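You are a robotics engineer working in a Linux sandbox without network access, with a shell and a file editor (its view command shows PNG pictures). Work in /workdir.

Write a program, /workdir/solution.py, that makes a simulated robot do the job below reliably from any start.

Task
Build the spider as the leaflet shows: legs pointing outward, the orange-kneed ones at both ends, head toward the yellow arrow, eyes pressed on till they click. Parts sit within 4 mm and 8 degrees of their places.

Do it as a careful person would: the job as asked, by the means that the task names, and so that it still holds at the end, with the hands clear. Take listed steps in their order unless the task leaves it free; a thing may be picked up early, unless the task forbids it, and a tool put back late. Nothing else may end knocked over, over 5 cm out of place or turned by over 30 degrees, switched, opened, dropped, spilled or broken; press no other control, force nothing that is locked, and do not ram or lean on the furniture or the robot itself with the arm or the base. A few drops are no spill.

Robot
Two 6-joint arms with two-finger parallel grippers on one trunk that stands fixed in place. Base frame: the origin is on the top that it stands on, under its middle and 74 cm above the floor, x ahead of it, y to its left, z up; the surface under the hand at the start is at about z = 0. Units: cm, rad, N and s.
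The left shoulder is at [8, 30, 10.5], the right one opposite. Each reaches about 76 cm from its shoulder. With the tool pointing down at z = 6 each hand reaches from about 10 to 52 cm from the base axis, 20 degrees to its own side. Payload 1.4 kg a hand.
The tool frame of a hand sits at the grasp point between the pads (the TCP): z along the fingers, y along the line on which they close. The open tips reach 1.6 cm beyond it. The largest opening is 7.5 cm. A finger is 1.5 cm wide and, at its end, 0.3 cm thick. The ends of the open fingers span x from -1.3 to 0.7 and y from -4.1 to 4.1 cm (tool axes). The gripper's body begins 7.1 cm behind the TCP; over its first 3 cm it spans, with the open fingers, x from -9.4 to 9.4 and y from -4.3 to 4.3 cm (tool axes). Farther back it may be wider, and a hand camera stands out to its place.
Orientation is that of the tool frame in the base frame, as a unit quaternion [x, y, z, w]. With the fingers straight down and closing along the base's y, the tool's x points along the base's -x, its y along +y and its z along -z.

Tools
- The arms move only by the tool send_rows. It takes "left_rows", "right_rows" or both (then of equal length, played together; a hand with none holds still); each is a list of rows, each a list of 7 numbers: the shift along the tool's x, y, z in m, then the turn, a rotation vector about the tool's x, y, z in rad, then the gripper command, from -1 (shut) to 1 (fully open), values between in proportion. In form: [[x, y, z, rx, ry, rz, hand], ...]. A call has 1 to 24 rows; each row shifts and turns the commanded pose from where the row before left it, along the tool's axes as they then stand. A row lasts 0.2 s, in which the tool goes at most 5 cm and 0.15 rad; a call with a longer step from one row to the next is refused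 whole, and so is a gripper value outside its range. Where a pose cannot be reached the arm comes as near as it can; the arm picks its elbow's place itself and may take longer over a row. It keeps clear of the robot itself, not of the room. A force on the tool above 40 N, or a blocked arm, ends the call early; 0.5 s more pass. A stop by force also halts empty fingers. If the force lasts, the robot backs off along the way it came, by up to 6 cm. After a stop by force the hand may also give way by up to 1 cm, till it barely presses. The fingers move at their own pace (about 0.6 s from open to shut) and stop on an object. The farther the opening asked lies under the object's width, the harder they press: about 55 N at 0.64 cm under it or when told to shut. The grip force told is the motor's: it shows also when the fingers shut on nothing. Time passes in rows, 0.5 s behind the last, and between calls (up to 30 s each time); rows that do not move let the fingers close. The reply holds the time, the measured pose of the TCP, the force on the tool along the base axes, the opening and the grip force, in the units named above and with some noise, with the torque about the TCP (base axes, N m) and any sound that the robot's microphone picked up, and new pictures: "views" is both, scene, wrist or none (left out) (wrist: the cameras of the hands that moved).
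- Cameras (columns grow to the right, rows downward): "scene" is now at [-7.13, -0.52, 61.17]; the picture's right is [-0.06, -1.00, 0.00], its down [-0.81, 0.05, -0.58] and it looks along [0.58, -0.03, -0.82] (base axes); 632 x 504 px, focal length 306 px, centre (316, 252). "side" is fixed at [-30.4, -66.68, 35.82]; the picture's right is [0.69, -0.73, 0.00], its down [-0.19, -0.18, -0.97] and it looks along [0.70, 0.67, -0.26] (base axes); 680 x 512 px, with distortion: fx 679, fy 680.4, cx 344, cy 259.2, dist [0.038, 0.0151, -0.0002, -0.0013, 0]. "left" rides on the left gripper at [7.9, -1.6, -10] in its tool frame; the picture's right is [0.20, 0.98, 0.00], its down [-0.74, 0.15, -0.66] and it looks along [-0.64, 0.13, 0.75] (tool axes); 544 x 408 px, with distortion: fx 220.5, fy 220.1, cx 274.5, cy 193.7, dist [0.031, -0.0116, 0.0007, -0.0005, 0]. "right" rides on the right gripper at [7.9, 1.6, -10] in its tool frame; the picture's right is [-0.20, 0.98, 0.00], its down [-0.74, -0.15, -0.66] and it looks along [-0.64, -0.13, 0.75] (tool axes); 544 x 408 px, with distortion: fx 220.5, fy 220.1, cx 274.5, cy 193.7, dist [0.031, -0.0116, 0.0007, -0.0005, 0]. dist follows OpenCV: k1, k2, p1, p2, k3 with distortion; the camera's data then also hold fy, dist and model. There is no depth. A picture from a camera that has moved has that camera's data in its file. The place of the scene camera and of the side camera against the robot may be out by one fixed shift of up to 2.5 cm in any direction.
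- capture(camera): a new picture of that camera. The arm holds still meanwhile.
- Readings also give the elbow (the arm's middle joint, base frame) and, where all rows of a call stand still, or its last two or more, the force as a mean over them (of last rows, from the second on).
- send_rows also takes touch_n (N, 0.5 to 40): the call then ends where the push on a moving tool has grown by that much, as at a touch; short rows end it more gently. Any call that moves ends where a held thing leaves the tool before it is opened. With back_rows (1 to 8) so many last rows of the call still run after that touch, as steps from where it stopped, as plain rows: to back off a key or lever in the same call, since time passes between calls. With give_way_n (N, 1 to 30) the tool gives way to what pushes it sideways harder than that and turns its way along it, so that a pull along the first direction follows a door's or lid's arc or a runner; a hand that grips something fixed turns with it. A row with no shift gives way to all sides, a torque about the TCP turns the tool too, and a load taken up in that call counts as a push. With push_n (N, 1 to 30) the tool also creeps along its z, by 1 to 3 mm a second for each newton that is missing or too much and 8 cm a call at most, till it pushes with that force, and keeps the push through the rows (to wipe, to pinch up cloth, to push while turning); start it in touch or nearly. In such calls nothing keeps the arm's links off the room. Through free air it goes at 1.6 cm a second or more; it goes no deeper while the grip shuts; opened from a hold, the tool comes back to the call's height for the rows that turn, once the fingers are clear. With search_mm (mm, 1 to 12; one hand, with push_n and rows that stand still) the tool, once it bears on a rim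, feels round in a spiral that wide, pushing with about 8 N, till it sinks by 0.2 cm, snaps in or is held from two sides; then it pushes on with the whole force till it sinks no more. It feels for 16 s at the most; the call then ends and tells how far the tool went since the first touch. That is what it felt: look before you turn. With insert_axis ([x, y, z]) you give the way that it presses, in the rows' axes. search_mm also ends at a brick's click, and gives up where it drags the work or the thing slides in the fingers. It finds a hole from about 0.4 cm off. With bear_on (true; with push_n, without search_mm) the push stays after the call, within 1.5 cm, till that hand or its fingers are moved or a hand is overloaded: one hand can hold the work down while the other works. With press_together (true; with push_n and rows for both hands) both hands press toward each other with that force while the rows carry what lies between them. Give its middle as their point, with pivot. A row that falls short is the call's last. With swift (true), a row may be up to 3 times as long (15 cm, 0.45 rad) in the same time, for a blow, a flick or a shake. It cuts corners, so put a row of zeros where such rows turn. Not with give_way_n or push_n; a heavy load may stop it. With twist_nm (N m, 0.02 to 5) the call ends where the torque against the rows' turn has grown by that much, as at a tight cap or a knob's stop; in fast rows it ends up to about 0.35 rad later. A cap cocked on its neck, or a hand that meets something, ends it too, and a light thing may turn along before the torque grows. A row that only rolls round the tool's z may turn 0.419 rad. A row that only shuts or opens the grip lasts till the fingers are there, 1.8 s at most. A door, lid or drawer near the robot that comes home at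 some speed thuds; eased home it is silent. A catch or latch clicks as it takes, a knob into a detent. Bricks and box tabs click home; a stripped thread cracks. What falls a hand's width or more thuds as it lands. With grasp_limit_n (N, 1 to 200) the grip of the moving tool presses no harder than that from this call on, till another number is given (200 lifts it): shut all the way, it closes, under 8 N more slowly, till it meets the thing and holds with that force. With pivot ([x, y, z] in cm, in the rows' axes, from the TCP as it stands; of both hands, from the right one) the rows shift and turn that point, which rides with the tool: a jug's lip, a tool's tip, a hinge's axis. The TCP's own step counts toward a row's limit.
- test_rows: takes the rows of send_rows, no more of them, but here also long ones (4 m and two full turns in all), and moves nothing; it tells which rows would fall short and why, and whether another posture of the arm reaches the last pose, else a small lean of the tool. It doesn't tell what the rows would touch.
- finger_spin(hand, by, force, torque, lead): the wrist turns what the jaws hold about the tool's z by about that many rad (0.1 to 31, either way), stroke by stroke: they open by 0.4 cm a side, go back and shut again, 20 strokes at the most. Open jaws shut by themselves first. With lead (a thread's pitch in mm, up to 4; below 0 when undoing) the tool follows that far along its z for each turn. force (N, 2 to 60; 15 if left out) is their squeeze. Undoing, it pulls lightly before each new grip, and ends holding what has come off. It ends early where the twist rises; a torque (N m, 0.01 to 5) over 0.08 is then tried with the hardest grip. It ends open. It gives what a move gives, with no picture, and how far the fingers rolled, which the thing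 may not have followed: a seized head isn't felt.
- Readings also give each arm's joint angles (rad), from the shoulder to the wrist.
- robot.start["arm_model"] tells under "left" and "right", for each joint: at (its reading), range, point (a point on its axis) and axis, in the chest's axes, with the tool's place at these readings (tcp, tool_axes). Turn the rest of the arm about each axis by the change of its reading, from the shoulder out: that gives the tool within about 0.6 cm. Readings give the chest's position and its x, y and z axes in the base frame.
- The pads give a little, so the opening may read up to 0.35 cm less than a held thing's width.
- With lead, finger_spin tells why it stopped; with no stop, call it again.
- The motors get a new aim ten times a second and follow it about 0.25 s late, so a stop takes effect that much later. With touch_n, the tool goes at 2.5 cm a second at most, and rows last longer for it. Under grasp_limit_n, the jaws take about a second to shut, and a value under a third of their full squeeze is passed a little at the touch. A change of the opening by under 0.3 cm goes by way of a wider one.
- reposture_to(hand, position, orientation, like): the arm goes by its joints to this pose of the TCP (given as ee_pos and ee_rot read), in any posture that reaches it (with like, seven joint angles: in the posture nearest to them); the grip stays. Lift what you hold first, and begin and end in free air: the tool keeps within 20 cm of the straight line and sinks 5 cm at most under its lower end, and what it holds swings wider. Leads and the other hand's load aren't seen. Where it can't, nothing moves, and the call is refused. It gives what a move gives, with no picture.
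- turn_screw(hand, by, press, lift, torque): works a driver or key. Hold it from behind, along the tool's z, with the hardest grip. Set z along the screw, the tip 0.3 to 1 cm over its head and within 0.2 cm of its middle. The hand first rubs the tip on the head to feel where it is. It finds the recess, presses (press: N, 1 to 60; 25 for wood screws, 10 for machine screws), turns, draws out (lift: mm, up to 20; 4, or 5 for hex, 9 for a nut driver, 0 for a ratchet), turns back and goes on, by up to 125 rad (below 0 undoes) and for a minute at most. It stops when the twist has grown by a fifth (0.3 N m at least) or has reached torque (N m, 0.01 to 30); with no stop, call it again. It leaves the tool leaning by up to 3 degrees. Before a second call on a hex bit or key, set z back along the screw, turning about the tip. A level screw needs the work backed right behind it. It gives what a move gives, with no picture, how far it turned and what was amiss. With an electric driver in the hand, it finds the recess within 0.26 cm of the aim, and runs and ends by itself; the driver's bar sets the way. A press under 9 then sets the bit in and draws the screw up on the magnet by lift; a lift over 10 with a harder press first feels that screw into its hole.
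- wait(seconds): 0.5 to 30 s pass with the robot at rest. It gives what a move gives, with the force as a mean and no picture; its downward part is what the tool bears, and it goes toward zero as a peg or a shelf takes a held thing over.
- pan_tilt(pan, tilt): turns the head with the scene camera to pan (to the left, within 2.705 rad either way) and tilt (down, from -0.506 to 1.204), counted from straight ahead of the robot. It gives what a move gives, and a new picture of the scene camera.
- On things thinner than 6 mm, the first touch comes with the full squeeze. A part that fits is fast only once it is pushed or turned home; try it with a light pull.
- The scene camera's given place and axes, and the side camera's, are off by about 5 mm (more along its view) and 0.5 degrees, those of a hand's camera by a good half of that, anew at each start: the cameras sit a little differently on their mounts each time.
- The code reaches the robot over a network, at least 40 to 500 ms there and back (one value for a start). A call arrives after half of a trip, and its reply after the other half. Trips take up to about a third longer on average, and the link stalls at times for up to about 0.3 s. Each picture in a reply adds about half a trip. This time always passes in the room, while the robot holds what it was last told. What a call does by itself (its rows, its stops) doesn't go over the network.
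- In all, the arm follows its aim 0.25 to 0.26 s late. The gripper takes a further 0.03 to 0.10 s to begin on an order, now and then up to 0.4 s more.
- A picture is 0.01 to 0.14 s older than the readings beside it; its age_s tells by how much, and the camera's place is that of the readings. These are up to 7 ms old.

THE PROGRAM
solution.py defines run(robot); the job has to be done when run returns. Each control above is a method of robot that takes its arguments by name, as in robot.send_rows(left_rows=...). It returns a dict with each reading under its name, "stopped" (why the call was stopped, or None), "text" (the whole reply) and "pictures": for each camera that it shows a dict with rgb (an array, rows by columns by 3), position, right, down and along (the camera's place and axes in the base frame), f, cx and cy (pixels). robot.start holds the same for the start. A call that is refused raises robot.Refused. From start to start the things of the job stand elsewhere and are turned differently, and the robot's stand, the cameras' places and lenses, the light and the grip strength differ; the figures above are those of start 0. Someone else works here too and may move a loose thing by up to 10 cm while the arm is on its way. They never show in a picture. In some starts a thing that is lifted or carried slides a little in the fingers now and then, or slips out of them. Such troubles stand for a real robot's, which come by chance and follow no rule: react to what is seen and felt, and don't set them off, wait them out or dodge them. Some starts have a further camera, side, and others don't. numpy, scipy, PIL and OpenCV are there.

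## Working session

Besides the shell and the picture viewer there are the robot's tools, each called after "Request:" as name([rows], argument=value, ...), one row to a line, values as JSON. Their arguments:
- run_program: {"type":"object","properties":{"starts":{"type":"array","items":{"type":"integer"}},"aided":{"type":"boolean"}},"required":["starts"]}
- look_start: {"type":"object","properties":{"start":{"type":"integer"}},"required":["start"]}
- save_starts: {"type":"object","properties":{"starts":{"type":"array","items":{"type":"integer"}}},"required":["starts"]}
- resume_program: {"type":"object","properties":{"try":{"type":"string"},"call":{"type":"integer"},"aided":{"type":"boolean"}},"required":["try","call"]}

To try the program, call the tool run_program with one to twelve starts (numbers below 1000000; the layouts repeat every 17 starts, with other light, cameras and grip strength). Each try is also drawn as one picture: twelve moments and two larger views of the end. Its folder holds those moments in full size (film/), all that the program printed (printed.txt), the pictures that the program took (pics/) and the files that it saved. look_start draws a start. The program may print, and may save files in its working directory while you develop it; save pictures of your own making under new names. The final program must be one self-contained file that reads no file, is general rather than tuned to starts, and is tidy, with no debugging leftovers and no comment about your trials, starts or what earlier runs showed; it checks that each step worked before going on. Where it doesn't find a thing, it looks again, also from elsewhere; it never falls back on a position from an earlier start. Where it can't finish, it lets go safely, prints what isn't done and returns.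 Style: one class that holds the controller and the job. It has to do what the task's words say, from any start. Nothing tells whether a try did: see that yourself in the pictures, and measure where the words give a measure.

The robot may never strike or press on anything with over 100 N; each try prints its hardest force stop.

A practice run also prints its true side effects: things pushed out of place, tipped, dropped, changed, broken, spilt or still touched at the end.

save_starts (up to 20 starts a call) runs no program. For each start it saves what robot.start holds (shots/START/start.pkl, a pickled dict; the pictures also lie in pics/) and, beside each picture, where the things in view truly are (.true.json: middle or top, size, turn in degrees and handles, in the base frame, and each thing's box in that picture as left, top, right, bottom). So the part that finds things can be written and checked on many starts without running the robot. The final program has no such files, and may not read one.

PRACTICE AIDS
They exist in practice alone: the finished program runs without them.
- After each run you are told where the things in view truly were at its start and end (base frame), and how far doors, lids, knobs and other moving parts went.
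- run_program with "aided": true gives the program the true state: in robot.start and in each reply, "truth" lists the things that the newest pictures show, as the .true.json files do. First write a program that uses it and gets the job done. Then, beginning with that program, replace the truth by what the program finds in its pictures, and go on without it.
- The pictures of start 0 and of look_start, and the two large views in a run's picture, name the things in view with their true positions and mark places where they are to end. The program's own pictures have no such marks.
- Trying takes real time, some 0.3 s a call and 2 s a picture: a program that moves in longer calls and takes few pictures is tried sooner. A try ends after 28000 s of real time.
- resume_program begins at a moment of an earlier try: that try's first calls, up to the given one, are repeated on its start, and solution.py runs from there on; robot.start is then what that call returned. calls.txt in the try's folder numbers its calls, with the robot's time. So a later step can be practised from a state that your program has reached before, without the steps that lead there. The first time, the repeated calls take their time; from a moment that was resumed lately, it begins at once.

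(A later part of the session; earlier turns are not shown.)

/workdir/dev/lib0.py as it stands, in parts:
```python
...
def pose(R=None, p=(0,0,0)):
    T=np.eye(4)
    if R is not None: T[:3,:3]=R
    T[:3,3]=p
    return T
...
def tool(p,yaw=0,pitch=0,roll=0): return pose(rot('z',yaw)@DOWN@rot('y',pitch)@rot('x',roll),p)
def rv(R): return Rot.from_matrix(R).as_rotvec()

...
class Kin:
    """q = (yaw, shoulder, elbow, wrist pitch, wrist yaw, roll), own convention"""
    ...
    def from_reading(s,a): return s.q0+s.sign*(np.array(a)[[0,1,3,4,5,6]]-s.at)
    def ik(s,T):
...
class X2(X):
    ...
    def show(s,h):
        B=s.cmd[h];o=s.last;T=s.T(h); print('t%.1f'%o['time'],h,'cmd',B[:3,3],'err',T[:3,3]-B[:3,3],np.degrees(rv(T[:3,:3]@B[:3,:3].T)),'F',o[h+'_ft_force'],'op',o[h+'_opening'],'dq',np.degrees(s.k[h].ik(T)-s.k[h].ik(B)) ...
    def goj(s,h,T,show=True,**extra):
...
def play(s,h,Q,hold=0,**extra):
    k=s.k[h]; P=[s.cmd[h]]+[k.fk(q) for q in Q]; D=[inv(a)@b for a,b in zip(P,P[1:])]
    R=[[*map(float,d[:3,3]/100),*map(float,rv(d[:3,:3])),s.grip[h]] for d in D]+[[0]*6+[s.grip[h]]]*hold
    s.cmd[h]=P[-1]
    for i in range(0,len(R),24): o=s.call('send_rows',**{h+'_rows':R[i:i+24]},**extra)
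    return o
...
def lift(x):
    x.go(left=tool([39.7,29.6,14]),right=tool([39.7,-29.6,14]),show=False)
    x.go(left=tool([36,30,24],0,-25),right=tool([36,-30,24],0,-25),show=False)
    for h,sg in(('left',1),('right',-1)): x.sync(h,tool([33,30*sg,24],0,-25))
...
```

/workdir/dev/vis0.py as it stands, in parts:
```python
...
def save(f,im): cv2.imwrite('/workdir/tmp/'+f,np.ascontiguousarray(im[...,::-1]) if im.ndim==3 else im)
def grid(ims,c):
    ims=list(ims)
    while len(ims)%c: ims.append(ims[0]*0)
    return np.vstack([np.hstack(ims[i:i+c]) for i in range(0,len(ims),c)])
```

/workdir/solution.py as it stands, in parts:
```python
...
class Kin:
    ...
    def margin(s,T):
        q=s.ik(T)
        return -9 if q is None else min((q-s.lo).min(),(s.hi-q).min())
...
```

View /workdir/tmp/a.png

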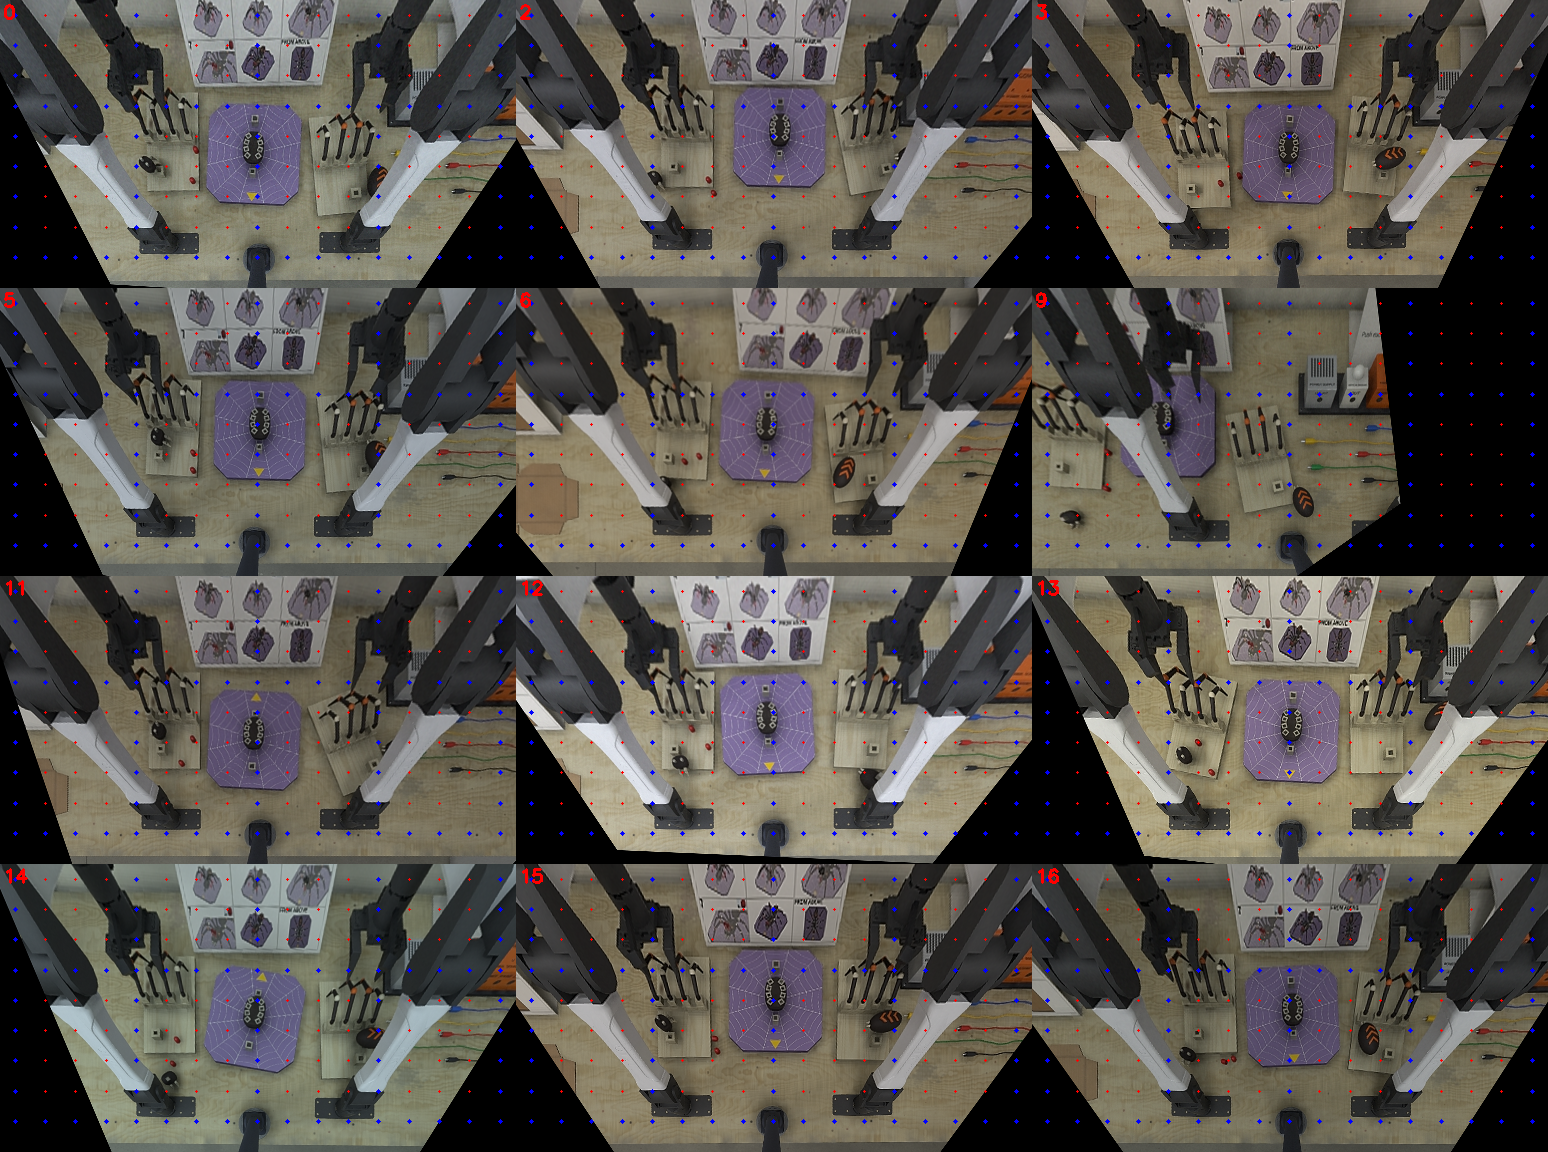

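```bash
cd /workdir/dev && cat > e6.py <<'EOF'
def main(x):
    lift(x); h='left'; k=x.k[h]; out=[]
    for T in (tool([36,-4,14],-70,-15),tool([22,20,15],20,0)):
        x.goj(h,T,show=False); q=k.ik(T); rec=[]
        s=np.array([1,1,-1,1,1,1])
        for a in list(np.arange(0,1.6,.25))+list(np.arange(1.25,-1.6,-.25))+list(np.arange(-1.25,.1,.25)):
            o=x.play(h,[q+np.radians(a)*s]); rec.append(np.r_[a,np.degrees(k.ik(x.T(h))-q)*s,o[h+'_ft_force']])
        out.append(np.array(rec))
        x.play(h,[q+np.radians(1)*(1-j/11)*(-1)**j*s for j in range(12)]); x.show(h)
    pickle.dump(out,open('out.pkl','wb'))
EOF
cat lib0.py e6.py > ../solution.py
```

```text
(no output)
```

Request:
run_program(starts=[1,2,3,4,5,6], aided=true)

```text
start 1: the program ran to its end; ended at 56 s after 58 calls; force stops 0; side effects: none; picture: runs/007_start1/film.png
truly, at the start (base frame, cm): web board middle [36.2, -2.8, 2.6], turned -90.0 degrees; long spider leg middle [36.8, -32.5, 6.1], turned -5.0 degrees; long spider leg middle [37.2, -28.3, 6.1], turned -5.0 degrees; short spider leg middle [35.2, -36.6, 5.5], turned -5.0 degrees; short spider leg middle [36.2, -24.0, 5.5], turned -5.0 degrees; short spider leg middle [37.1, 18.2, 5.5], turned -4.0 degrees; short spider leg middle [37.8, 26.6, 5.5], turned -4.0 degrees; long spider leg middle [38.8, 22.3, 6.1], turned -4.0 degrees; long spider leg middle [39.4, 30.7, 6.1], turned -4.0 degrees; spider abdomen middle [21.1, -37.1, 4.8], turned 65.0 degrees; spider head middle [17.4, 30.6, 3.8], turned -174.0 degrees; spider eye middle [16.6, 23.0, 2.2], turned -58.0 degrees; spider eye middle [18.9, 17.5, 2.2], turned -89.0 degrees; parts stand middle [32.4, 24.9, 2.4], turned -94.0 degrees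; parts stand middle [30.5, -29.9, 2.4], turned -95.0 degrees; yellow plug middle [34.9, -46.0, 0.7], turned 176.0 degrees
truly, at the end (base frame, cm): web board middle [36.2, -2.8, 2.6], turned -90.0 degrees; long spider leg middle [36.8, -32.5, 6.1], turned -5.0 degrees; long spider leg middle [37.2, -28.3, 6.1], turned -5.0 degrees; short spider leg middle [35.2, -36.6, 5.5], turned -5.0 degrees; short spider leg middle [36.2, -24.0, 5.5], turned -5.0 degrees; short spider leg middle [37.1, 18.2, 5.5], turned -4.0 degrees; short spider leg middle [37.8, 26.6, 5.5], turned -4.0 degrees; long spider leg middle [38.8, 22.3, 6.1], turned -4.0 degrees; long spider leg middle [39.4, 30.7, 6.1], turned -4.0 degrees; spider abdomen middle [21.1, -37.1, 4.8], turned 65.0 degrees; spider head middle [17.4, 30.6, 3.8], turned -174.0 degrees; spider eye middle [16.6, 23.0, 2.2], turned -58.0 degrees; spider eye middle [18.9, 17.5, 2.2], turned -89.0 degrees; parts stand middle [32.4, 24.9, 2.4], turned -94.0 degrees; parts stand middle [30.5, -29.9, 2.4], turned -95.0 degrees; yellow plug middle [34.9, -46.0, 0.7], turned 176.0 degrees
t3.6 left cmd [33. 30. 24.] err [ 0.09 -0.01  0.09] [-0.11 -0.07 -0.02] F [1.6, 0.5, 1.8] op 7.49 dq [ 0.06  0.21 -0.38  0.1   0.14  0.03]
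t4.4 right cmd [ 33. -30.  24.] err [ 0.11 -0.05  0.08] [ 0.02  0.04 -0.11] F [3.6, -0.8, 4.0] op 7.49 dq [-0.12  0.34 -0.5   0.2  -0.03  0.  ]
t30.1 left cmd [36. -4. 14.] err [-0.09 -0.01  0.28] [-0.18 -0.04 -0.11] F [-0.9, 0.0, -0.9] op 7.49 dq [-0.06 -0.11 -0.47  0.42  0.1   0.03]
t55.5 left cmd [22. 20. 15.] err [ 0.   -0.01  0.01] [ 0.02 -0.11  0.04] F [-0.2, -1.0, 0.8] op 7.49 dq [-0.07 -0.08  0.02 -0.04 -0.06 -0.1 ]

start 2: the program ran to its end; ended at 55 s after 58 calls; force stops 0; side effects: none; picture: runs/007_start2/film.png
truly, at the start (base frame, cm): web board middle [39.3, -2.5, 2.6], turned -91.0 degrees; long spider leg middle [44.6, -32.0, 6.1], turned 11.0 degrees; long spider leg middle [43.8, -27.9, 6.1], turned 11.0 degrees; short spider leg middle [44.1, -36.4, 5.5], turned 11.0 degrees; short spider leg middle [41.7, -24.0, 5.5], turned 11.0 degrees; short spider leg middle [44.3, 21.7, 5.5], turned 0.0 degrees; short spider leg middle [44.3, 30.1, 5.5], turned 0.0 degrees; long spider leg middle [45.7, 25.8, 6.1], turned -1.0 degrees; long spider leg middle [45.7, 34.3, 6.1], turned 0.0 degrees; spider abdomen middle [31.1, -43.6, 3.6], turned 1.0 degrees; spider head middle [23.8, 37.2, 2.6], turned -64.0 degrees; spider eye middle [21.2, 19.3, 1.0], turned -26.0 degrees; spider eye middle [24.9, 20.6, 2.2], turned 141.0 degrees; parts stand middle [39.1, 28.0, 2.4], turned -90.0 degrees; parts stand middle [37.8, -31.2, 2.4], turned -79.0 degrees; yellow plug middle [37.1, -49.7, 0.7], turned -173.0 degrees
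truly, at the end (base frame, cm): web board middle [39.3, -2.5, 2.6], turned -91.0 degrees; long spider leg middle [44.6, -32.0, 6.1], turned 11.0 degrees; long spider leg middle [43.8, -27.9, 6.1], turned 11.0 degrees; short spider leg middle [44.1, -36.4, 5.5], turned 11.0 degrees; short spider leg middle [41.7, -24.0, 5.5], turned 11.0 degrees; short spider leg middle [44.3, 21.7, 5.5], turned 0.0 degrees; short spider leg middle [44.3, 30.1, 5.5], turned 0.0 degrees; long spider leg middle [45.7, 25.8, 6.1], turned -1.0 degrees; long spider leg middle [45.7, 34.3, 6.1], turned 0.0 degrees; spider abdomen middle [31.1, -43.6, 3.6], turned 1.0 degrees; spider head middle [23.8, 37.2, 2.6], turned -64.0 degrees; spider eye middle [21.2, 19.3, 1.0], turned -26.0 degrees; spider eye middle [24.9, 20.6, 2.2], turned 141.0 degrees; parts stand middle [37.8, -31.2, 2.4], turned -79.0 degrees; parts stand middle [39.1, 28.0, 2.4], turned -90.0 degrees; green plug middle [26.5, -48.0, 0.7], turned 176.0 degrees
t3.6 left cmd [33. 30. 24.] err [ 0.04 -0.09  0.08] [-0.2   0.18 -0.16] F [2.2, 0.3, 2.3] op 7.49 dq [-0.05  0.33 -0.53  0.37  0.23  0.01]
t4.4 right cmd [ 33. -30.  24.] err [0.06 0.08 0.04] [0.2  0.18 0.16] F [2.4, -0.4, 4.0] op 7.49 dq [ 0.03  0.33 -0.43  0.27 -0.24 -0.04]
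t30.0 left cmd [36. -4. 14.] err [-0.05  0.01 -0.1 ] [-0.04  0.15 -0.06] F [0.3, -2.3, 1.0] op 7.49 dq [ 0.02 -0.18  0.56 -0.3   0.16  0.04]
t55.1 left cmd [22. 20. 15.] err [ 0.02 -0.08  0.01] [-0.23 -0.04  0.04] F [0.5, 0.1, 1.5] op 7.49 dq [-0.02 -0.01 -0.01 -0.11  0.19 -0.06]

start 3: the program ran to its end; ended at 61 s after 58 calls; force stops 0; side effects: none; picture: runs/007_start3/film.png
truly, at the start (base frame, cm): web board middle [33.8, -0.5, 2.6], turned -93.0 degrees; long spider leg middle [42.9, -31.4, 6.1], turned -6.0 degrees; long spider leg middle [43.4, -27.2, 6.1], turned -6.0 degrees; short spider leg middle [41.2, -35.4, 5.5], turned -6.0 degrees; short spider leg middle [42.5, -22.9, 5.5], turned -6.0 degrees; short spider leg middle [37.7, 22.1, 5.5], turned 2.0 degrees; short spider leg middle [37.3, 30.5, 5.5], turned 2.0 degrees; long spider leg middle [38.9, 26.3, 6.1], turned 2.0 degrees; long spider leg middle [38.5, 34.7, 6.1], turned 2.0 degrees; spider abdomen middle [29.1, -31.2, 4.8], turned 16.0 degrees; spider head middle [12.4, 33.4, 2.0], turned -121.0 degrees; spider eye middle [23.8, 22.0, 2.2], turned -115.0 degrees; spider eye middle [27.1, 16.2, 0.8], turned 114.0 degrees; parts stand middle [36.6, -28.6, 2.4], turned -96.0 degrees; parts stand middle [32.2, 28.1, 2.4], turned -88.0 degrees; yellow plug middle [34.9, -46.0, 0.7], turned 176.0 degrees
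truly, at the end (base frame, cm): web board middle [33.8, -0.5, 2.6], turned -93.0 degrees; long spider leg middle [42.9, -31.4, 6.1], turned -6.0 degrees; long spider leg middle [43.4, -27.2, 6.1], turned -6.0 degrees; short spider leg middle [41.2, -35.4, 5.5], turned -6.0 degrees; short spider leg middle [42.5, -22.9, 5.5], turned -6.0 degrees; short spider leg middle [37.7, 22.1, 5.5], turned 2.0 degrees; short spider leg middle [37.3, 30.5, 5.5], turned 2.0 degrees; long spider leg middle [38.9, 26.3, 6.1], turned 2.0 degrees; long spider leg middle [38.5, 34.7, 6.1], turned 2.0 degrees; spider abdomen middle [29.1, -31.2, 4.8], turned 16.0 degrees; spider head middle [12.4, 33.4, 2.0], turned -121.0 degrees; spider eye middle [23.8, 22.0, 2.2], turned -115.0 degrees; spider eye middle [27.1, 16.2, 0.8], turned 114.0 degrees; parts stand middle [32.2, 28.1, 2.4], turned -88.0 degrees; parts stand middle [36.6, -28.6, 2.4], turned -96.0 degrees; yellow plug middle [34.9, -46.0, 0.7], turned 176.0 degrees
t3.7 left cmd [33. 30. 24.] err [ 0.19 -0.05  0.12] [ 0.   -0.29  0.  ] F [1.9, -0.7, 2.1] op 7.5 dq [-0.12  0.23 -0.41 -0.11 -0.05 -0.11]
t4.6 right cmd [ 33. -30.  24.] err [0.18 0.03 0.06] [ 0.14 -0.18 -0.09] F [3.6, 0.6, 4.5] op 7.5 dq [-0.01  0.25 -0.31 -0.12 -0.09  0.12]
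t33.2 left cmd [36. -4. 14.] err [ 0.06  0.03 -0.09] [0.14 0.05 0.12] F [-0.2, -0.7, -0.7] op 7.5 dq [ 0.06  0.19 -0.12  0.06 -0.07 -0.05]
t61.3 left cmd [22. 20. 15.] err [-0.01  0.01 -0.01] [ 0.23  0.04 -0.08] F [-0.8, -0.3, -1.5] op 7.5 dq [-0.14  0.09 -0.06  0.09 -0.19 -0.07]

start 4: the program ran to its end; ended at 58 s after 58 calls; force stops 0; side effects: none; picture: runs/007_start4/film.png
truly, at the start (base frame, cm): web board middle [35.8, -1.7, 2.6], turned -93.0 degrees; long spider leg middle [46.1, -33.1, 6.1], turned 5.0 degrees; long spider leg middle [45.7, -28.9, 6.1], turned 5.0 degrees; short spider leg middle [45.2, -37.4, 5.5], turned 5.0 degrees; short spider leg middle [44.0, -24.8, 5.5], turned 5.0 degrees; short spider leg middle [44.3, 22.5, 5.5], turned -3.0 degrees; short spider leg middle [44.7, 30.9, 5.5], turned -3.0 degrees; long spider leg middle [45.8, 26.6, 6.1], turned -3.0 degrees; long spider leg middle [46.2, 35.0, 6.1], turned -3.0 degrees; spider abdomen middle [24.0, -36.9, 4.8], turned 124.0 degrees; spider head middle [28.9, 37.6, 3.8], turned 56.0 degrees; spider eye middle [28.7, 19.7, 1.0], turned -118.0 degrees; spider eye middle [36.2, 19.8, 1.0], turned -130.0 degrees; parts stand middle [39.4, 29.0, 2.4], turned -93.0 degrees; parts stand middle [39.4, -31.6, 2.4], turned -85.0 degrees; yellow plug middle [34.9, -46.0, 0.7], turned 176.0 degrees
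truly, at the end (base frame, cm): web board middle [35.8, -1.7, 2.6], turned -93.0 degrees; long spider leg middle [46.1, -33.1, 6.1], turned 5.0 degrees; long spider leg middle [45.7, -28.9, 6.1], turned 5.0 degrees; short spider leg middle [45.2, -37.4, 5.5], turned 5.0 degrees; short spider leg middle [44.0, -24.8, 5.5], turned 5.0 degrees; short spider leg middle [44.3, 22.5, 5.5], turned -3.0 degrees; short spider leg middle [44.7, 30.9, 5.5], turned -3.0 degrees; long spider leg middle [45.8, 26.6, 6.1], turned -3.0 degrees; long spider leg middle [46.2, 35.0, 6.1], turned -3.0 degrees; spider abdomen middle [24.0, -36.9, 4.8], turned 124.0 degrees; spider head middle [28.9, 37.6, 3.8], turned 56.0 degrees; spider eye middle [28.7, 19.7, 1.0], turned -118.0 degrees; spider eye middle [36.2, 19.8, 1.0], turned -130.0 degrees; parts stand middle [39.4, 29.0, 2.4], turned -93.0 degrees; parts stand middle [39.4, -31.6, 2.4], turned -85.0 degrees; yellow plug middle [34.9, -46.0, 0.7], turned 176.0 degrees
t3.5 left cmd [33. 30. 24.] err [ 0.18 -0.06  0.08] [-0.14 -0.29  0.09] F [4.3, 0.6, 4.9] op 7.49 dq [-0.06  0.17 -0.26 -0.2   0.06 -0.19]
t4.3 right cmd [ 33. -30.  24.] err [0.3  0.06 0.17] [-0.05 -0.54  0.22] F [2.5, -0.2, 3.1] op 7.49 dq [ 0.15  0.27 -0.5  -0.31  0.01 -0.09]
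t31.4 left cmd [36. -4. 14.] err [ 0.04  0.05 -0.17] [ 0.12  0.18 -0.06] F [0.1, 0.4, -0.6] op 7.49 dq [ 0.1   0.1   0.22 -0.1   0.1   0.14]
t58.0 left cmd [22. 20. 15.] err [ 0.02  0.   -0.06] [-0.11 -0.02  0.04] F [-0.3, 0.5, -0.3] op 7.49 dq [ 0.1  -0.03  0.17 -0.2   0.1   0.06]

start 5: the program ran to its end; ended at 56 s after 58 calls; force stops 0; side effects: none; picture: runs/007_start5/film.png
truly, at the start (base frame, cm): web board middle [37.5, -1.9, 2.6], turned -92.0 degrees; long spider leg middle [40.5, -32.4, 6.1], turned 6.0 degrees; long spider leg middle [40.1, -28.2, 6.1], turned 6.0 degrees; short spider leg middle [39.6, -36.7, 5.5], turned 6.0 degrees; short spider leg middle [38.3, -24.1, 5.5], turned 6.0 degrees; short spider leg middle [43.7, 20.3, 5.5], turned -3.0 degrees; short spider leg middle [44.1, 28.7, 5.5], turned -3.0 degrees; long spider leg middle [45.3, 24.4, 6.1], turned -3.0 degrees; long spider leg middle [45.7, 32.8, 6.1], turned -3.0 degrees; spider abdomen middle [26.6, -37.6, 4.8], turned -67.0 degrees; spider head middle [32.9, 29.3, 3.8], turned -13.0 degrees; spider eye middle [24.0, 20.1, 2.2], turned -13.0 degrees; spider eye middle [29.7, 20.0, 2.2], turned -43.0 degrees; parts stand middle [38.8, 26.8, 2.4], turned -93.0 degrees; parts stand middle [33.8, -30.9, 2.4], turned -84.0 degrees; yellow plug middle [34.9, -46.0, 0.7], turned 176.0 degrees
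truly, at the end (base frame, cm): web board middle [37.5, -1.9, 2.6], turned -92.0 degrees; long spider leg middle [40.5, -32.4, 6.1], turned 6.0 degrees; long spider leg middle [40.1, -28.2, 6.1], turned 6.0 degrees; short spider leg middle [39.6, -36.7, 5.5], turned 6.0 degrees; short spider leg middle [38.3, -24.1, 5.5], turned 6.0 degrees; short spider leg middle [43.7, 20.3, 5.5], turned -3.0 degrees; short spider leg middle [44.1, 28.7, 5.5], turned -3.0 degrees; long spider leg middle [45.3, 24.4, 6.1], turned -3.0 degrees; long spider leg middle [45.7, 32.8, 6.1], turned -3.0 degrees; spider abdomen middle [26.6, -37.6, 4.8], turned -67.0 degrees; spider head middle [32.9, 29.3, 3.8], turned -13.0 degrees; spider eye middle [24.0, 20.1, 2.2], turned -13.0 degrees; spider eye middle [29.7, 20.0, 2.2], turned -43.0 degrees; parts stand middle [38.8, 26.8, 2.4], turned -93.0 degrees; parts stand middle [33.8, -30.9, 2.4], turned -84.0 degrees; yellow plug middle [34.9, -46.0, 0.7], turned 176.0 degrees
t3.6 left cmd [33. 30. 24.] err [0.03 0.   0.03] [0.2  0.04 0.16] F [4.3, 0.5, 4.2] op 7.5 dq [-0.16  0.13 -0.2   0.11 -0.32 -0.21]
t4.4 right cmd [ 33. -30.  24.] err [0.28 0.12 0.15] [ 0.   -0.54  0.  ] F [2.1, -1.2, 4.2] op 7.5 dq [ 0.29  0.21 -0.4  -0.35  0.12  0.26]
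t30.2 left cmd [36. -4. 14.] err [-0.15 -0.05  0.07] [ 0.05  0.07 -0.21] F [-7.2, 9.5, -5.9] op 7.5 dq [-0.18  0.   -0.18  0.27  0.02  0.03]
t55.5 left cmd [22. 20. 15.] err [-0.01  0.01 -0.04] [-0.13  0.09  0.04] F [0.0, 0.2, -0.9] op 7.5 dq [ 0.14 -0.01  0.12 -0.08  0.16  0.1 ]

start 6: the program ran to its end; ended at 56 s after 58 calls; force stops 0; side effects: none; picture: runs/007_start6/film.png
truly, at the start (base frame, cm): web board middle [36.3, 1.8, 2.6], turned -93.0 degrees; long spider leg middle [36.6, -28.7, 6.1], turned 6.0 degrees; long spider leg middle [36.2, -24.6, 6.1], turned 6.0 degrees; short spider leg middle [35.8, -33.1, 5.5], turned 6.0 degrees; short spider leg middle [34.4, -20.5, 5.5], turned 6.0 degrees; short spider leg middle [41.9, 22.6, 5.5], turned -3.0 degrees; short spider leg middle [42.4, 30.9, 5.5], turned -3.0 degrees; long spider leg middle [43.5, 26.7, 6.1], turned -3.0 degrees; long spider leg middle [44.0, 35.1, 6.1], turned -3.0 degrees; spider abdomen middle [20.7, -21.8, 4.8], turned -113.0 degrees; spider head middle [18.7, 34.8, 2.6], turned 130.0 degrees; spider eye middle [26.1, 28.3, 2.2], turned -57.0 degrees; spider eye middle [27.7, 23.6, 2.2], turned 86.0 degrees; parts stand middle [37.0, 29.2, 2.4], turned -93.0 degrees; parts stand middle [29.9, -27.3, 2.4], turned -84.0 degrees; yellow plug middle [34.9, -46.0, 0.7], turned 176.0 degrees
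truly, at the end (base frame, cm): web board middle [36.3, 1.8, 2.6], turned -93.0 degrees; long spider leg middle [36.6, -28.7, 6.1], turned 6.0 degrees; long spider leg middle [36.2, -24.6, 6.1], turned 6.0 degrees; short spider leg middle [35.8, -33.1, 5.5], turned 6.0 degrees; short spider leg middle [34.4, -20.5, 5.5], turned 6.0 degrees; short spider leg middle [41.9, 22.6, 5.5], turned -3.0 degrees; short spider leg middle [42.4, 30.9, 5.5], turned -3.0 degrees; long spider leg middle [43.5, 26.7, 6.1], turned -3.0 degrees; long spider leg middle [44.0, 35.1, 6.1], turned -3.0 degrees; spider abdomen middle [20.7, -21.8, 4.8], turned -113.0 degrees; spider head middle [18.7, 34.8, 2.6], turned 130.0 degrees; spider eye middle [26.1, 28.3, 2.2], turned -57.0 degrees; spider eye middle [27.7, 23.6, 2.2], turned 86.0 degrees; parts stand middle [37.0, 29.2, 2.4], turned -93.0 degrees; parts stand middle [29.9, -27.3, 2.4], turned -84.0 degrees; yellow plug middle [34.9, -46.0, 0.7], turned 176.0 degrees
t3.7 left cmd [33. 30. 24.] err [ 0.13 -0.01  0.07] [-0.05 -0.07  0.22] F [-1.1, -1.1, -2.2] op 7.5 dq [-0.02  0.27 -0.38  0.04 -0.06 -0.24]
t4.5 right cmd [ 33. -30.  24.] err [ 0.13 -0.01  0.08] [ 0.14 -0.07 -0.09] F [0.5, 1.9, -2.9] op 7.5 dq [-0.11  0.28 -0.42  0.07 -0.13  0.04]
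t30.6 left cmd [36. -4. 14.] err [0.   0.02 0.12] [-0.08 -0.1  -0.03] F [1.1, -1.3, 1.2] op 7.5 dq [ 0.01 -0.11 -0.08  0.08 -0.01  0.05]
t56.4 left cmd [22. 20. 15.] err [ 0.   -0.04 -0.01] [ 0.    0.   -0.08] F [-0.6, 0.1, -0.8] op 7.5 dq [-0.11  0.04 -0.01 -0.03 -0.   -0.03]
```

```bash
cd /workdir/dev && python -c "
import pickle,numpy as np,cv2
ims=[]
for s in range(1,7):
  for R in pickle.load(open(f'../runs/007_start{s}/out.pkl','rb')):
    im=np.full((260,260,3),255,'u1'); cv2.line(im,(0,260),(260,0),(200,200,200))
    for j,c in enumerate([(255,0,0),(0,160,0),(0,0,255),(200,0,200),(0,160,200),(0,0,0)]):
      cv2.polylines(im,[np.c_[130+R[:,0]*75,130-R[:,1+j]*75].astype('i4')],False,c,1,cv2.LINE_AA)
    ims.append(im)
cv2.imwrite('../tmp/a.png',np.vstack([np.hstack(ims[i:i+4]) for i in(0,4,8)]))
"
```

```text
(no output)
```

View /workdir/tmp/a.png

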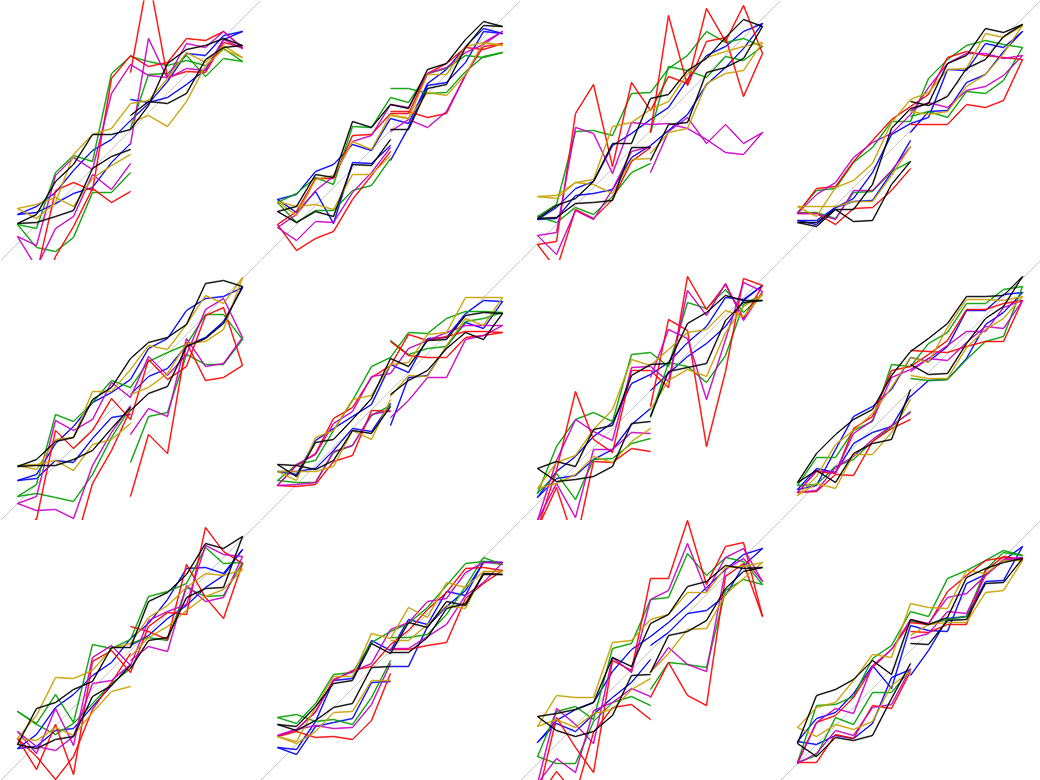

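```bash
cd /workdir/dev && python -c "
from vis0 import *
for s in (2,):
  L=pickle.load(open(f'../runs/007_start{s}/log.pkl','rb')); st=L[0][2]; k=Kin(st['arm_model']['left'],st['chest position'])
  print(L[8][2]['left_ee_rot'],L[8][2]['left_ee_pos'],L[8][2]['left_joint angles'])
  for n,kw,o in L[6:32]:
    C=kw['cmd']['left']; q=k.ik(C); T=pose(Rot.from_quat(o['left_ee_rot']).as_matrix(),o['left_ee_pos'])
    print(np.degrees(k.from_reading(o['left_joint angles'])-q),T[:3,3]-C[:3,3],np.degrees(rv(T[:3,:3]@C[:3,:3].T)),o['left_ft_force'])
  print(np.degrees(q)); print(o['text'])
"
```

```text
[0.568, 0.813, -0.074, 0.104] [36.22, -4.0, 13.66] [0.843, 0.745, 0.0, 0.737, 1.421, 1.477, -0.365]
[-0.26 -0.06  0.11 -0.64 -0.34 -0.37] [ 0.07 -0.23  0.03] [-0.26 -0.5   0.27] [1.2, -0.5, -0.2]
[-0.17  0.49 -1.18 -0.38 -0.31 -0.22] [ 0.23 -0.47  0.14] [-0.56 -0.8  -0.01] [4.7, -5.9, 2.8]
[-0.25  0.13  0.21 -0.51 -0.56 -0.36] [ 0.03 -0.21 -0.17] [ 0.18 -0.34  0.2 ] [8.5, -9.1, 4.6]
[-0.1  -0.01 -0.45 -0.88 -0.18 -0.03] [ 0.29 -0.43  0.25] [-0.95 -1.04 -0.13] [-8.4, 8.2, -5.8]
[-0.17 -0.14 -0.03 -1.13 -0.26 -0.17] [ 0.25 -0.38  0.15] [-0.73 -0.93  0.05] [-2.7, 3.1, -4.4]
[-0.19 -0.33  0.73 -1.38 -0.51 -0.25] [ 0.23 -0.27 -0.08] [-0.41 -0.89  0.23] [-5.6, 6.7, -2.8]
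[-0.16 -0.47  0.7  -1.63 -0.41 -0.1 ] [ 0.35 -0.35  0.13] [-0.85 -1.19  0.11] [-9.8, 9.1, -6.2]
[ 0.09  0.01 -0.47 -1.61 -0.1   0.27] [ 0.62 -0.51  0.25] [-1.38 -1.52 -0.11] [-2.7, 3.7, -2.9]
[ 0.06  0.26 -0.32 -1.24 -0.03  0.23] [ 0.49 -0.39 -0.01] [-0.98 -0.91 -0.12] [7.2, -6.1, 3.2]
[ 0.19  0.51 -0.68 -0.99  0.22  0.2 ] [ 0.55 -0.39 -0.01] [-1.   -0.7  -0.01] [-1.1, 2.1, -2.1]
[ 0.15  0.42 -0.02 -0.63  0.19  0.22] [ 0.25 -0.15 -0.31] [-0.22  0.04 -0.18] [0.9, 0.1, -0.6]
[ 0.12  0.49 -0.38 -0.26  0.21  0.29] [ 0.17 -0.17 -0.21] [-0.11  0.01 -0.19] [7.7, -8.7, 3.7]
[ 0.14  0.57 -0.23  0.04  0.34  0.43] [ 0.1  -0.02 -0.27] [ 0.1   0.31 -0.33] [2.7, -2.7, 1.8]
[ 0.22  0.71 -0.77  0.24  0.31  0.16] [ 0.15 -0.07 -0.18] [-0.06  0.37  0.05] [-1.2, 1.5, -1.4]
[ 0.24  0.33  0.07 -0.03  0.44  0.36] [ 0.12  0.01 -0.31] [-0.07  0.54 -0.15] [0.2, 0.9, -0.8]
[ 0.09  0.58 -0.98  0.39  0.12 -0.02] [ 0.11 -0.08  0.02] [ 0.02  0.11 -0.02] [7.7, -8.7, 5.1]
[ 0.28  0.83 -0.83  0.76  0.25  0.11] [ 0.05  0.09 -0.23] [0.43 0.72 0.06] [-0.5, 1.5, -1.4]
[ 0.19  0.22  0.35 -0.2   0.33  0.3 ] [ 0.08  0.06 -0.3 ] [ 0.11  0.43 -0.1 ] [1.0, 0.6, -0.4]
[ 0.26  0.47 -0.13  0.17  0.58  0.33] [ 0.06  0.07 -0.28] [ 0.01  0.68 -0.16] [-0.2, 1.7, -1.8]
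[ 0.13  0.22  0.41 -0.25  0.33  0.08] [-0.03 -0.03 -0.28] [-0.05  0.4  -0.11] [-5.9, 7.1, -5.5]
[ 0.17 -0.15  0.37 -0.22  0.14 -0.06] [ 0.02 -0.   -0.  ] [-0.22  0.19  0.03] [-8.8, 7.7, -6.2]
[-0.2  -0.4   0.51 -0.58 -0.11 -0.2 ] [-0.05 -0.1   0.11] [-0.34 -0.19  0.09] [0.8, -1.5, 1.1]
[-0.22 -0.24  0.19 -0.14 -0.36 -0.45] [-0.14 -0.08  0.11] [-0.01 -0.31  0.21] [-2.2, 2.9, -1.5]
[-0.07 -0.38  0.32 -0.16 -0.21  0.11] [-0.07  0.    0.16] [-0.05 -0.23 -0.1 ] [-2.0, 2.3, -1.9]
[-0.15 -0.57  0.57 -0.41 -0.23 -0.14] [-0.06 -0.04  0.24] [-0.1  -0.5   0.11] [0.3, 0.6, 0.5]
[-0.03 -0.23  0.69 -0.36  0.06  0.14] [-0.05  0.01 -0.1 ] [-0.04  0.15 -0.06] [0.3, -2.3, 1.0]
[-48.56  42.04  28.78  95.17   5.43  20.77]
time: 30.0
left_ee_pos: [35.95, -3.99, 13.9]
left_ee_rot: [0.569, 0.812, -0.076, 0.106]
left_ft_force: [0.3, -2.3, 1.0]
left_wrist_torque: [0.01, -0.02, -0.03]
left_opening: 7.49
left_grip_force: 0.0
left_joint angles: [0.848, 0.73, 0.0, 0.754, 1.415, 1.475, -0.365]
left_elbow: [19.01, 15.31, 30.21]
right_ee_pos: [33.06, -29.99, 23.99]
right_ee_rot: [0.0, 0.977, 0.002, 0.214]
right_ft_force: [1.7, 0.6, 1.2]
right_wrist_torque: [0.0, 0.05, -0.01]
right_opening: 7.49
right_grip_force: 0.1
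right_joint angles: [-0.002, -0.141, 0.0, 1.499, 1.351, 1.567, -0.002]
right_elbow: [4.31, -29.99, 36.61]
left joints allow a turn about the tool's z of: [1.745, -2.443]
chest position: [0.0, 0.01, 10.49]
chest axes: [[1.0, 0.0, 0.0], [0.0, 1.0, 0.0], [0.0, 0.0, 1.0]]
head pan, tilt: [-0.089, 0.984]
```

```bash
cd /workdir/dev && python -c "
from vis0 import *
for s in (2,):
  L=pickle.load(open(f'../runs/007_start{s}/log.pkl','rb')); st=L[0][2]; k=Kin(st['arm_model']['left'],st['chest position'])
  for n,kw,o in L[33:]:
    C=kw['cmd']['left']; q=k.ik(C); T=pose(Rot.from_quat(o['left_ee_rot']).as_matrix(),o['left_ee_pos'])
    print(o['time'],np.degrees(k.from_reading(o['left_joint angles'])-q),T[:3,3]-C[:3,3],o['left_ft_force'],o['right_ee_pos'])
"
```

```text
34.0 [-0.02  0.11  0.    0.2   0.21  0.39] [-0.11 -0.02  0.  ] [1.9, -0.9, 1.0] [33.06, -29.99, 23.98]
34.7 [ 0.07 -0.14  0.25  0.06 -0.04  0.14] [-0.11  0.06 -0.06] [-1.3, -0.2, -0.4] [33.06, -30.0, 23.98]
35.5 [-0.29 -0.39  0.5  -0.19 -0.29 -0.11] [-0.1   0.03 -0.09] [-1.3, 0.5, -0.8] [33.06, -30.0, 23.98]
36.2 [-0.03 -0.24  0.46 -0.27 -0.08  0.16] [-0.08  0.05 -0.11] [-0.9, 0.0, -1.7] [33.06, -30.0, 23.98]
37.0 [-0.28 -0.49  0.71 -0.52 -0.38 -0.09] [-0.13  0.04 -0.15] [-1.3, 0.1, 0.2] [33.06, -30.0, 23.98]
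37.8 [-0.13 -0.57  0.85 -0.54 -0.23  0.06] [-0.15  0.06 -0.19] [-1.8, -0.5, -1.2] [33.05, -30.0, 23.98]
38.5 [-0.2  -0.3   0.53 -0.5  -0.08 -0.08] [-0.05 -0.02 -0.13] [-1.1, -0.3, -1.2] [33.05, -30.0, 23.98]
39.3 [-0.07 -0.05  0.33 -0.37  0.05  0.17] [-0.02 -0.04 -0.09] [-0.2, 0.3, 0.3] [33.05, -30.0, 23.98]
40.0 [ 0.18  0.2   0.03 -0.    0.3   0.42] [-0.01 -0.01 -0.04] [-0.2, -1.0, -0.2] [33.05, -30.0, 23.97]
40.8 [ 0.03  0.33 -0.22  0.25  0.15  0.27] [ 0.02 -0.    0.02] [2.0, 0.1, 0.4] [33.05, -30.0, 23.97]
41.5 [ 0.28  0.41 -0.42  0.27  0.4   0.52] [0.06 0.01 0.09] [1.2, -0.9, 2.2] [33.05, -30.0, 23.97]
42.3 [-0.16  0.37 -0.15  0.35  0.25  0.03] [-0.06 -0.08 -0.01] [1.7, 0.3, 0.5] [33.05, -30.0, 23.97]
43.1 [ 0.09  0.11 -0.29  0.2   0.39  0.39] [ 0.   -0.08  0.12] [1.2, -0.5, 0.6] [33.05, -30.0, 23.97]
43.8 [ 0.17  0.24 -0.25  0.16  0.35  0.36] [ 0.07 -0.05  0.07] [3.6, -2.8, 2.4] [33.05, -30.0, 23.97]
44.6 [ 0.02  0.21 -0.27  0.3   0.08 -0.2 ] [ 0.   -0.05  0.08] [0.5, 0.8, -0.5] [33.05, -30.0, 23.97]
45.4 [-0.13  0.17 -0.23  0.32  0.05 -0.35] [-0.04 -0.09  0.06] [0.3, 0.1, 1.2] [33.05, -30.0, 23.97]
46.1 [ 0.12  0.08 -0.08  0.28  0.3   0.02] [-0.05 -0.07  0.06] [1.7, 0.4, 1.3] [33.05, -30.0, 23.97]
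46.9 [ 0.03  0.33 -0.33  0.36  0.15 -0.02] [ 0.03 -0.05  0.08] [0.7, 0.2, 0.8] [33.05, -30.0, 23.97]
47.6 [ 0.28  0.4  -0.3   0.38  0.4   0.23] [-0.   -0.03  0.07] [0.9, -1.7, 0.9] [33.05, -30.0, 23.97]
48.4 [ 0.03  0.15 -0.05  0.13  0.15 -0.02] [-0.01 -0.05  0.03] [1.6, -0.3, 1.0] [33.05, -30.0, 23.97]
49.1 [ 0.   -0.1   0.2  -0.12  0.01 -0.1 ] [-0.03  0.   -0.06] [-0.5, -0.5, -0.4] [33.05, -30.0, 23.97]
49.9 [-0.13 -0.06  0.28  0.03 -0.24 -0.35] [-0.08  0.   -0.1 ] [-1.5, 0.3, -1.0] [33.05, -30.0, 23.97]
50.7 [-0.38 -0.31  0.53 -0.22 -0.49 -0.6 ] [-0.09 -0.01 -0.15] [-0.9, -0.4, 0.1] [33.05, -30.0, 23.97]
51.4 [-0.23 -0.33  0.67 -0.36 -0.34 -0.45] [-0.1   0.02 -0.16] [-1.0, -0.2, -1.9] [33.02, -29.99, 23.96]
52.2 [-0.08 -0.41  0.63 -0.2  -0.19 -0.41] [-0.11  0.04 -0.1 ] [-0.8, 0.0, -1.2] [33.02, -29.99, 23.96]
55.1 [-0.08 -0.12  0.12 -0.2   0.1  -0.07] [ 0.02 -0.08  0.01] [0.5, 0.1, 1.5] [33.01, -29.99, 23.96]
```

```bash
cd /workdir
cd dev && cat > v4.py <<'EOF'
from vis0 import *
PALE,DARK,RED,ORANGE,YELLOW,PURPLE,WOOD=range(7)
def classify(rgb):
    im=cv2.GaussianBlur(rgb.astype('f4'),(0,0),.7)+4
    r,g,b=im.transpose(2,0,1)
    w=(g>1.08*b)&(g<1.6*b)&(abs(r/g-1.04)<.14)&(g>70)
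    wood=np.median(im[w],0) if w.sum()>3000 else np.array([145,140,112.])
    r,g,b=(im/wood[1]).transpose(2,0,1)
    hue=(g-b)/np.maximum(r-b,1e-3); vivid=(np.minimum(g,b)<.56*r)&(r>.36)
    L=np.select([vivid&(hue<.17),vivid&(hue<.55),vivid,(b>1.19*g)&(b>.5),np.maximum(r,g)<.55,w],[RED,ORANGE,YELLOW,PURPLE,DARK,WOOD],PALE)
    return L,wood
PAL=np.array([[230,230,230],[0,0,0],[255,0,0],[255,140,0],[255,255,0],[130,60,220],[150,170,110]],'u1')
if __name__=='__main__':
  ims=[]
  for s in range(17):
    st=pickle.load(open(f'../shots/{s}/start.pkl','rb'))
    print(s,[classify(st['pictures'][c]['rgb'])[1].round() for c in('scene','left','right')])
    if s in(0,9,11,14):
      for c in('scene','left','right'): ims.append(cv2.resize(PAL[classify(st['pictures'][c]['rgb'])[0]],(500,380),interpolation=0))
  save('a.png',grid(ims,3))
EOF
python v4.py
```

```text
0 [array([139., 138., 116.], dtype=float32), array([165., 161., 136.], dtype=float32), array([149., 142., 117.], dtype=float32)]
1 [array([112., 108.,  93.], dtype=float32), array([107., 103.,  83.], dtype=float32), array([105., 101.,  83.], dtype=float32)]
2 [array([130., 122., 101.], dtype=float32), array([139., 132., 109.], dtype=float32), array([137., 126., 105.], dtype=float32)]
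3 [array([129., 118.,  98.], dtype=float32), array([126., 114.,  91.], dtype=float32), array([127., 111.,  87.], dtype=float32)]
4 [array([139., 131., 109.], dtype=float32), array([135., 122.,  98.], dtype=float32), array([133., 128., 105.], dtype=float32)]
5 [array([124., 122., 102.], dtype=float32), array([119., 118., 101.], dtype=float32), array([109., 106.,  88.], dtype=float32)]
6 [array([127., 118.,  96.], dtype=float32), array([133., 126., 101.], dtype=float32), array([143., 129., 101.], dtype=float32)]
7 [array([123., 122.,  99.], dtype=float32), array([134., 119.,  90.], dtype=float32), array([114., 105.,  80.], dtype=float32)]
8 [array([152., 145., 121.], dtype=float32), array([168., 151., 114.], dtype=float32), array([149., 141., 110.], dtype=float32)]
9 [array([113., 106.,  90.], dtype=float32), array([135., 129., 102.], dtype=float32), array([146., 132., 103.], dtype=float32)]
10 [array([151., 143., 122.], dtype=float32), array([168., 154., 125.], dtype=float32), array([142., 133., 110.], dtype=float32)]
11 [array([112., 105.,  91.], dtype=float32), array([130., 119.,  99.], dtype=float32), array([113., 105.,  85.], dtype=float32)]
12 [array([164., 157., 131.], dtype=float32), array([166., 159., 132.], dtype=float32), array([152., 142., 118.], dtype=float32)]
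13 [array([159., 151., 119.], dtype=float32), array([158., 148., 115.], dtype=float32), array([141., 133., 105.], dtype=float32)]
14 [array([130., 134., 111.], dtype=float32), array([129., 121.,  95.], dtype=float32), array([124., 116.,  91.], dtype=float32)]
15 [array([132., 124., 101.], dtype=float32), array([143., 131., 104.], dtype=float32), array([119., 117.,  95.], dtype=float32)]
16 [array([117., 114.,  93.], dtype=float32), array([128., 115.,  89.], dtype=float32), array([124., 119.,  95.], dtype=float32)]
```

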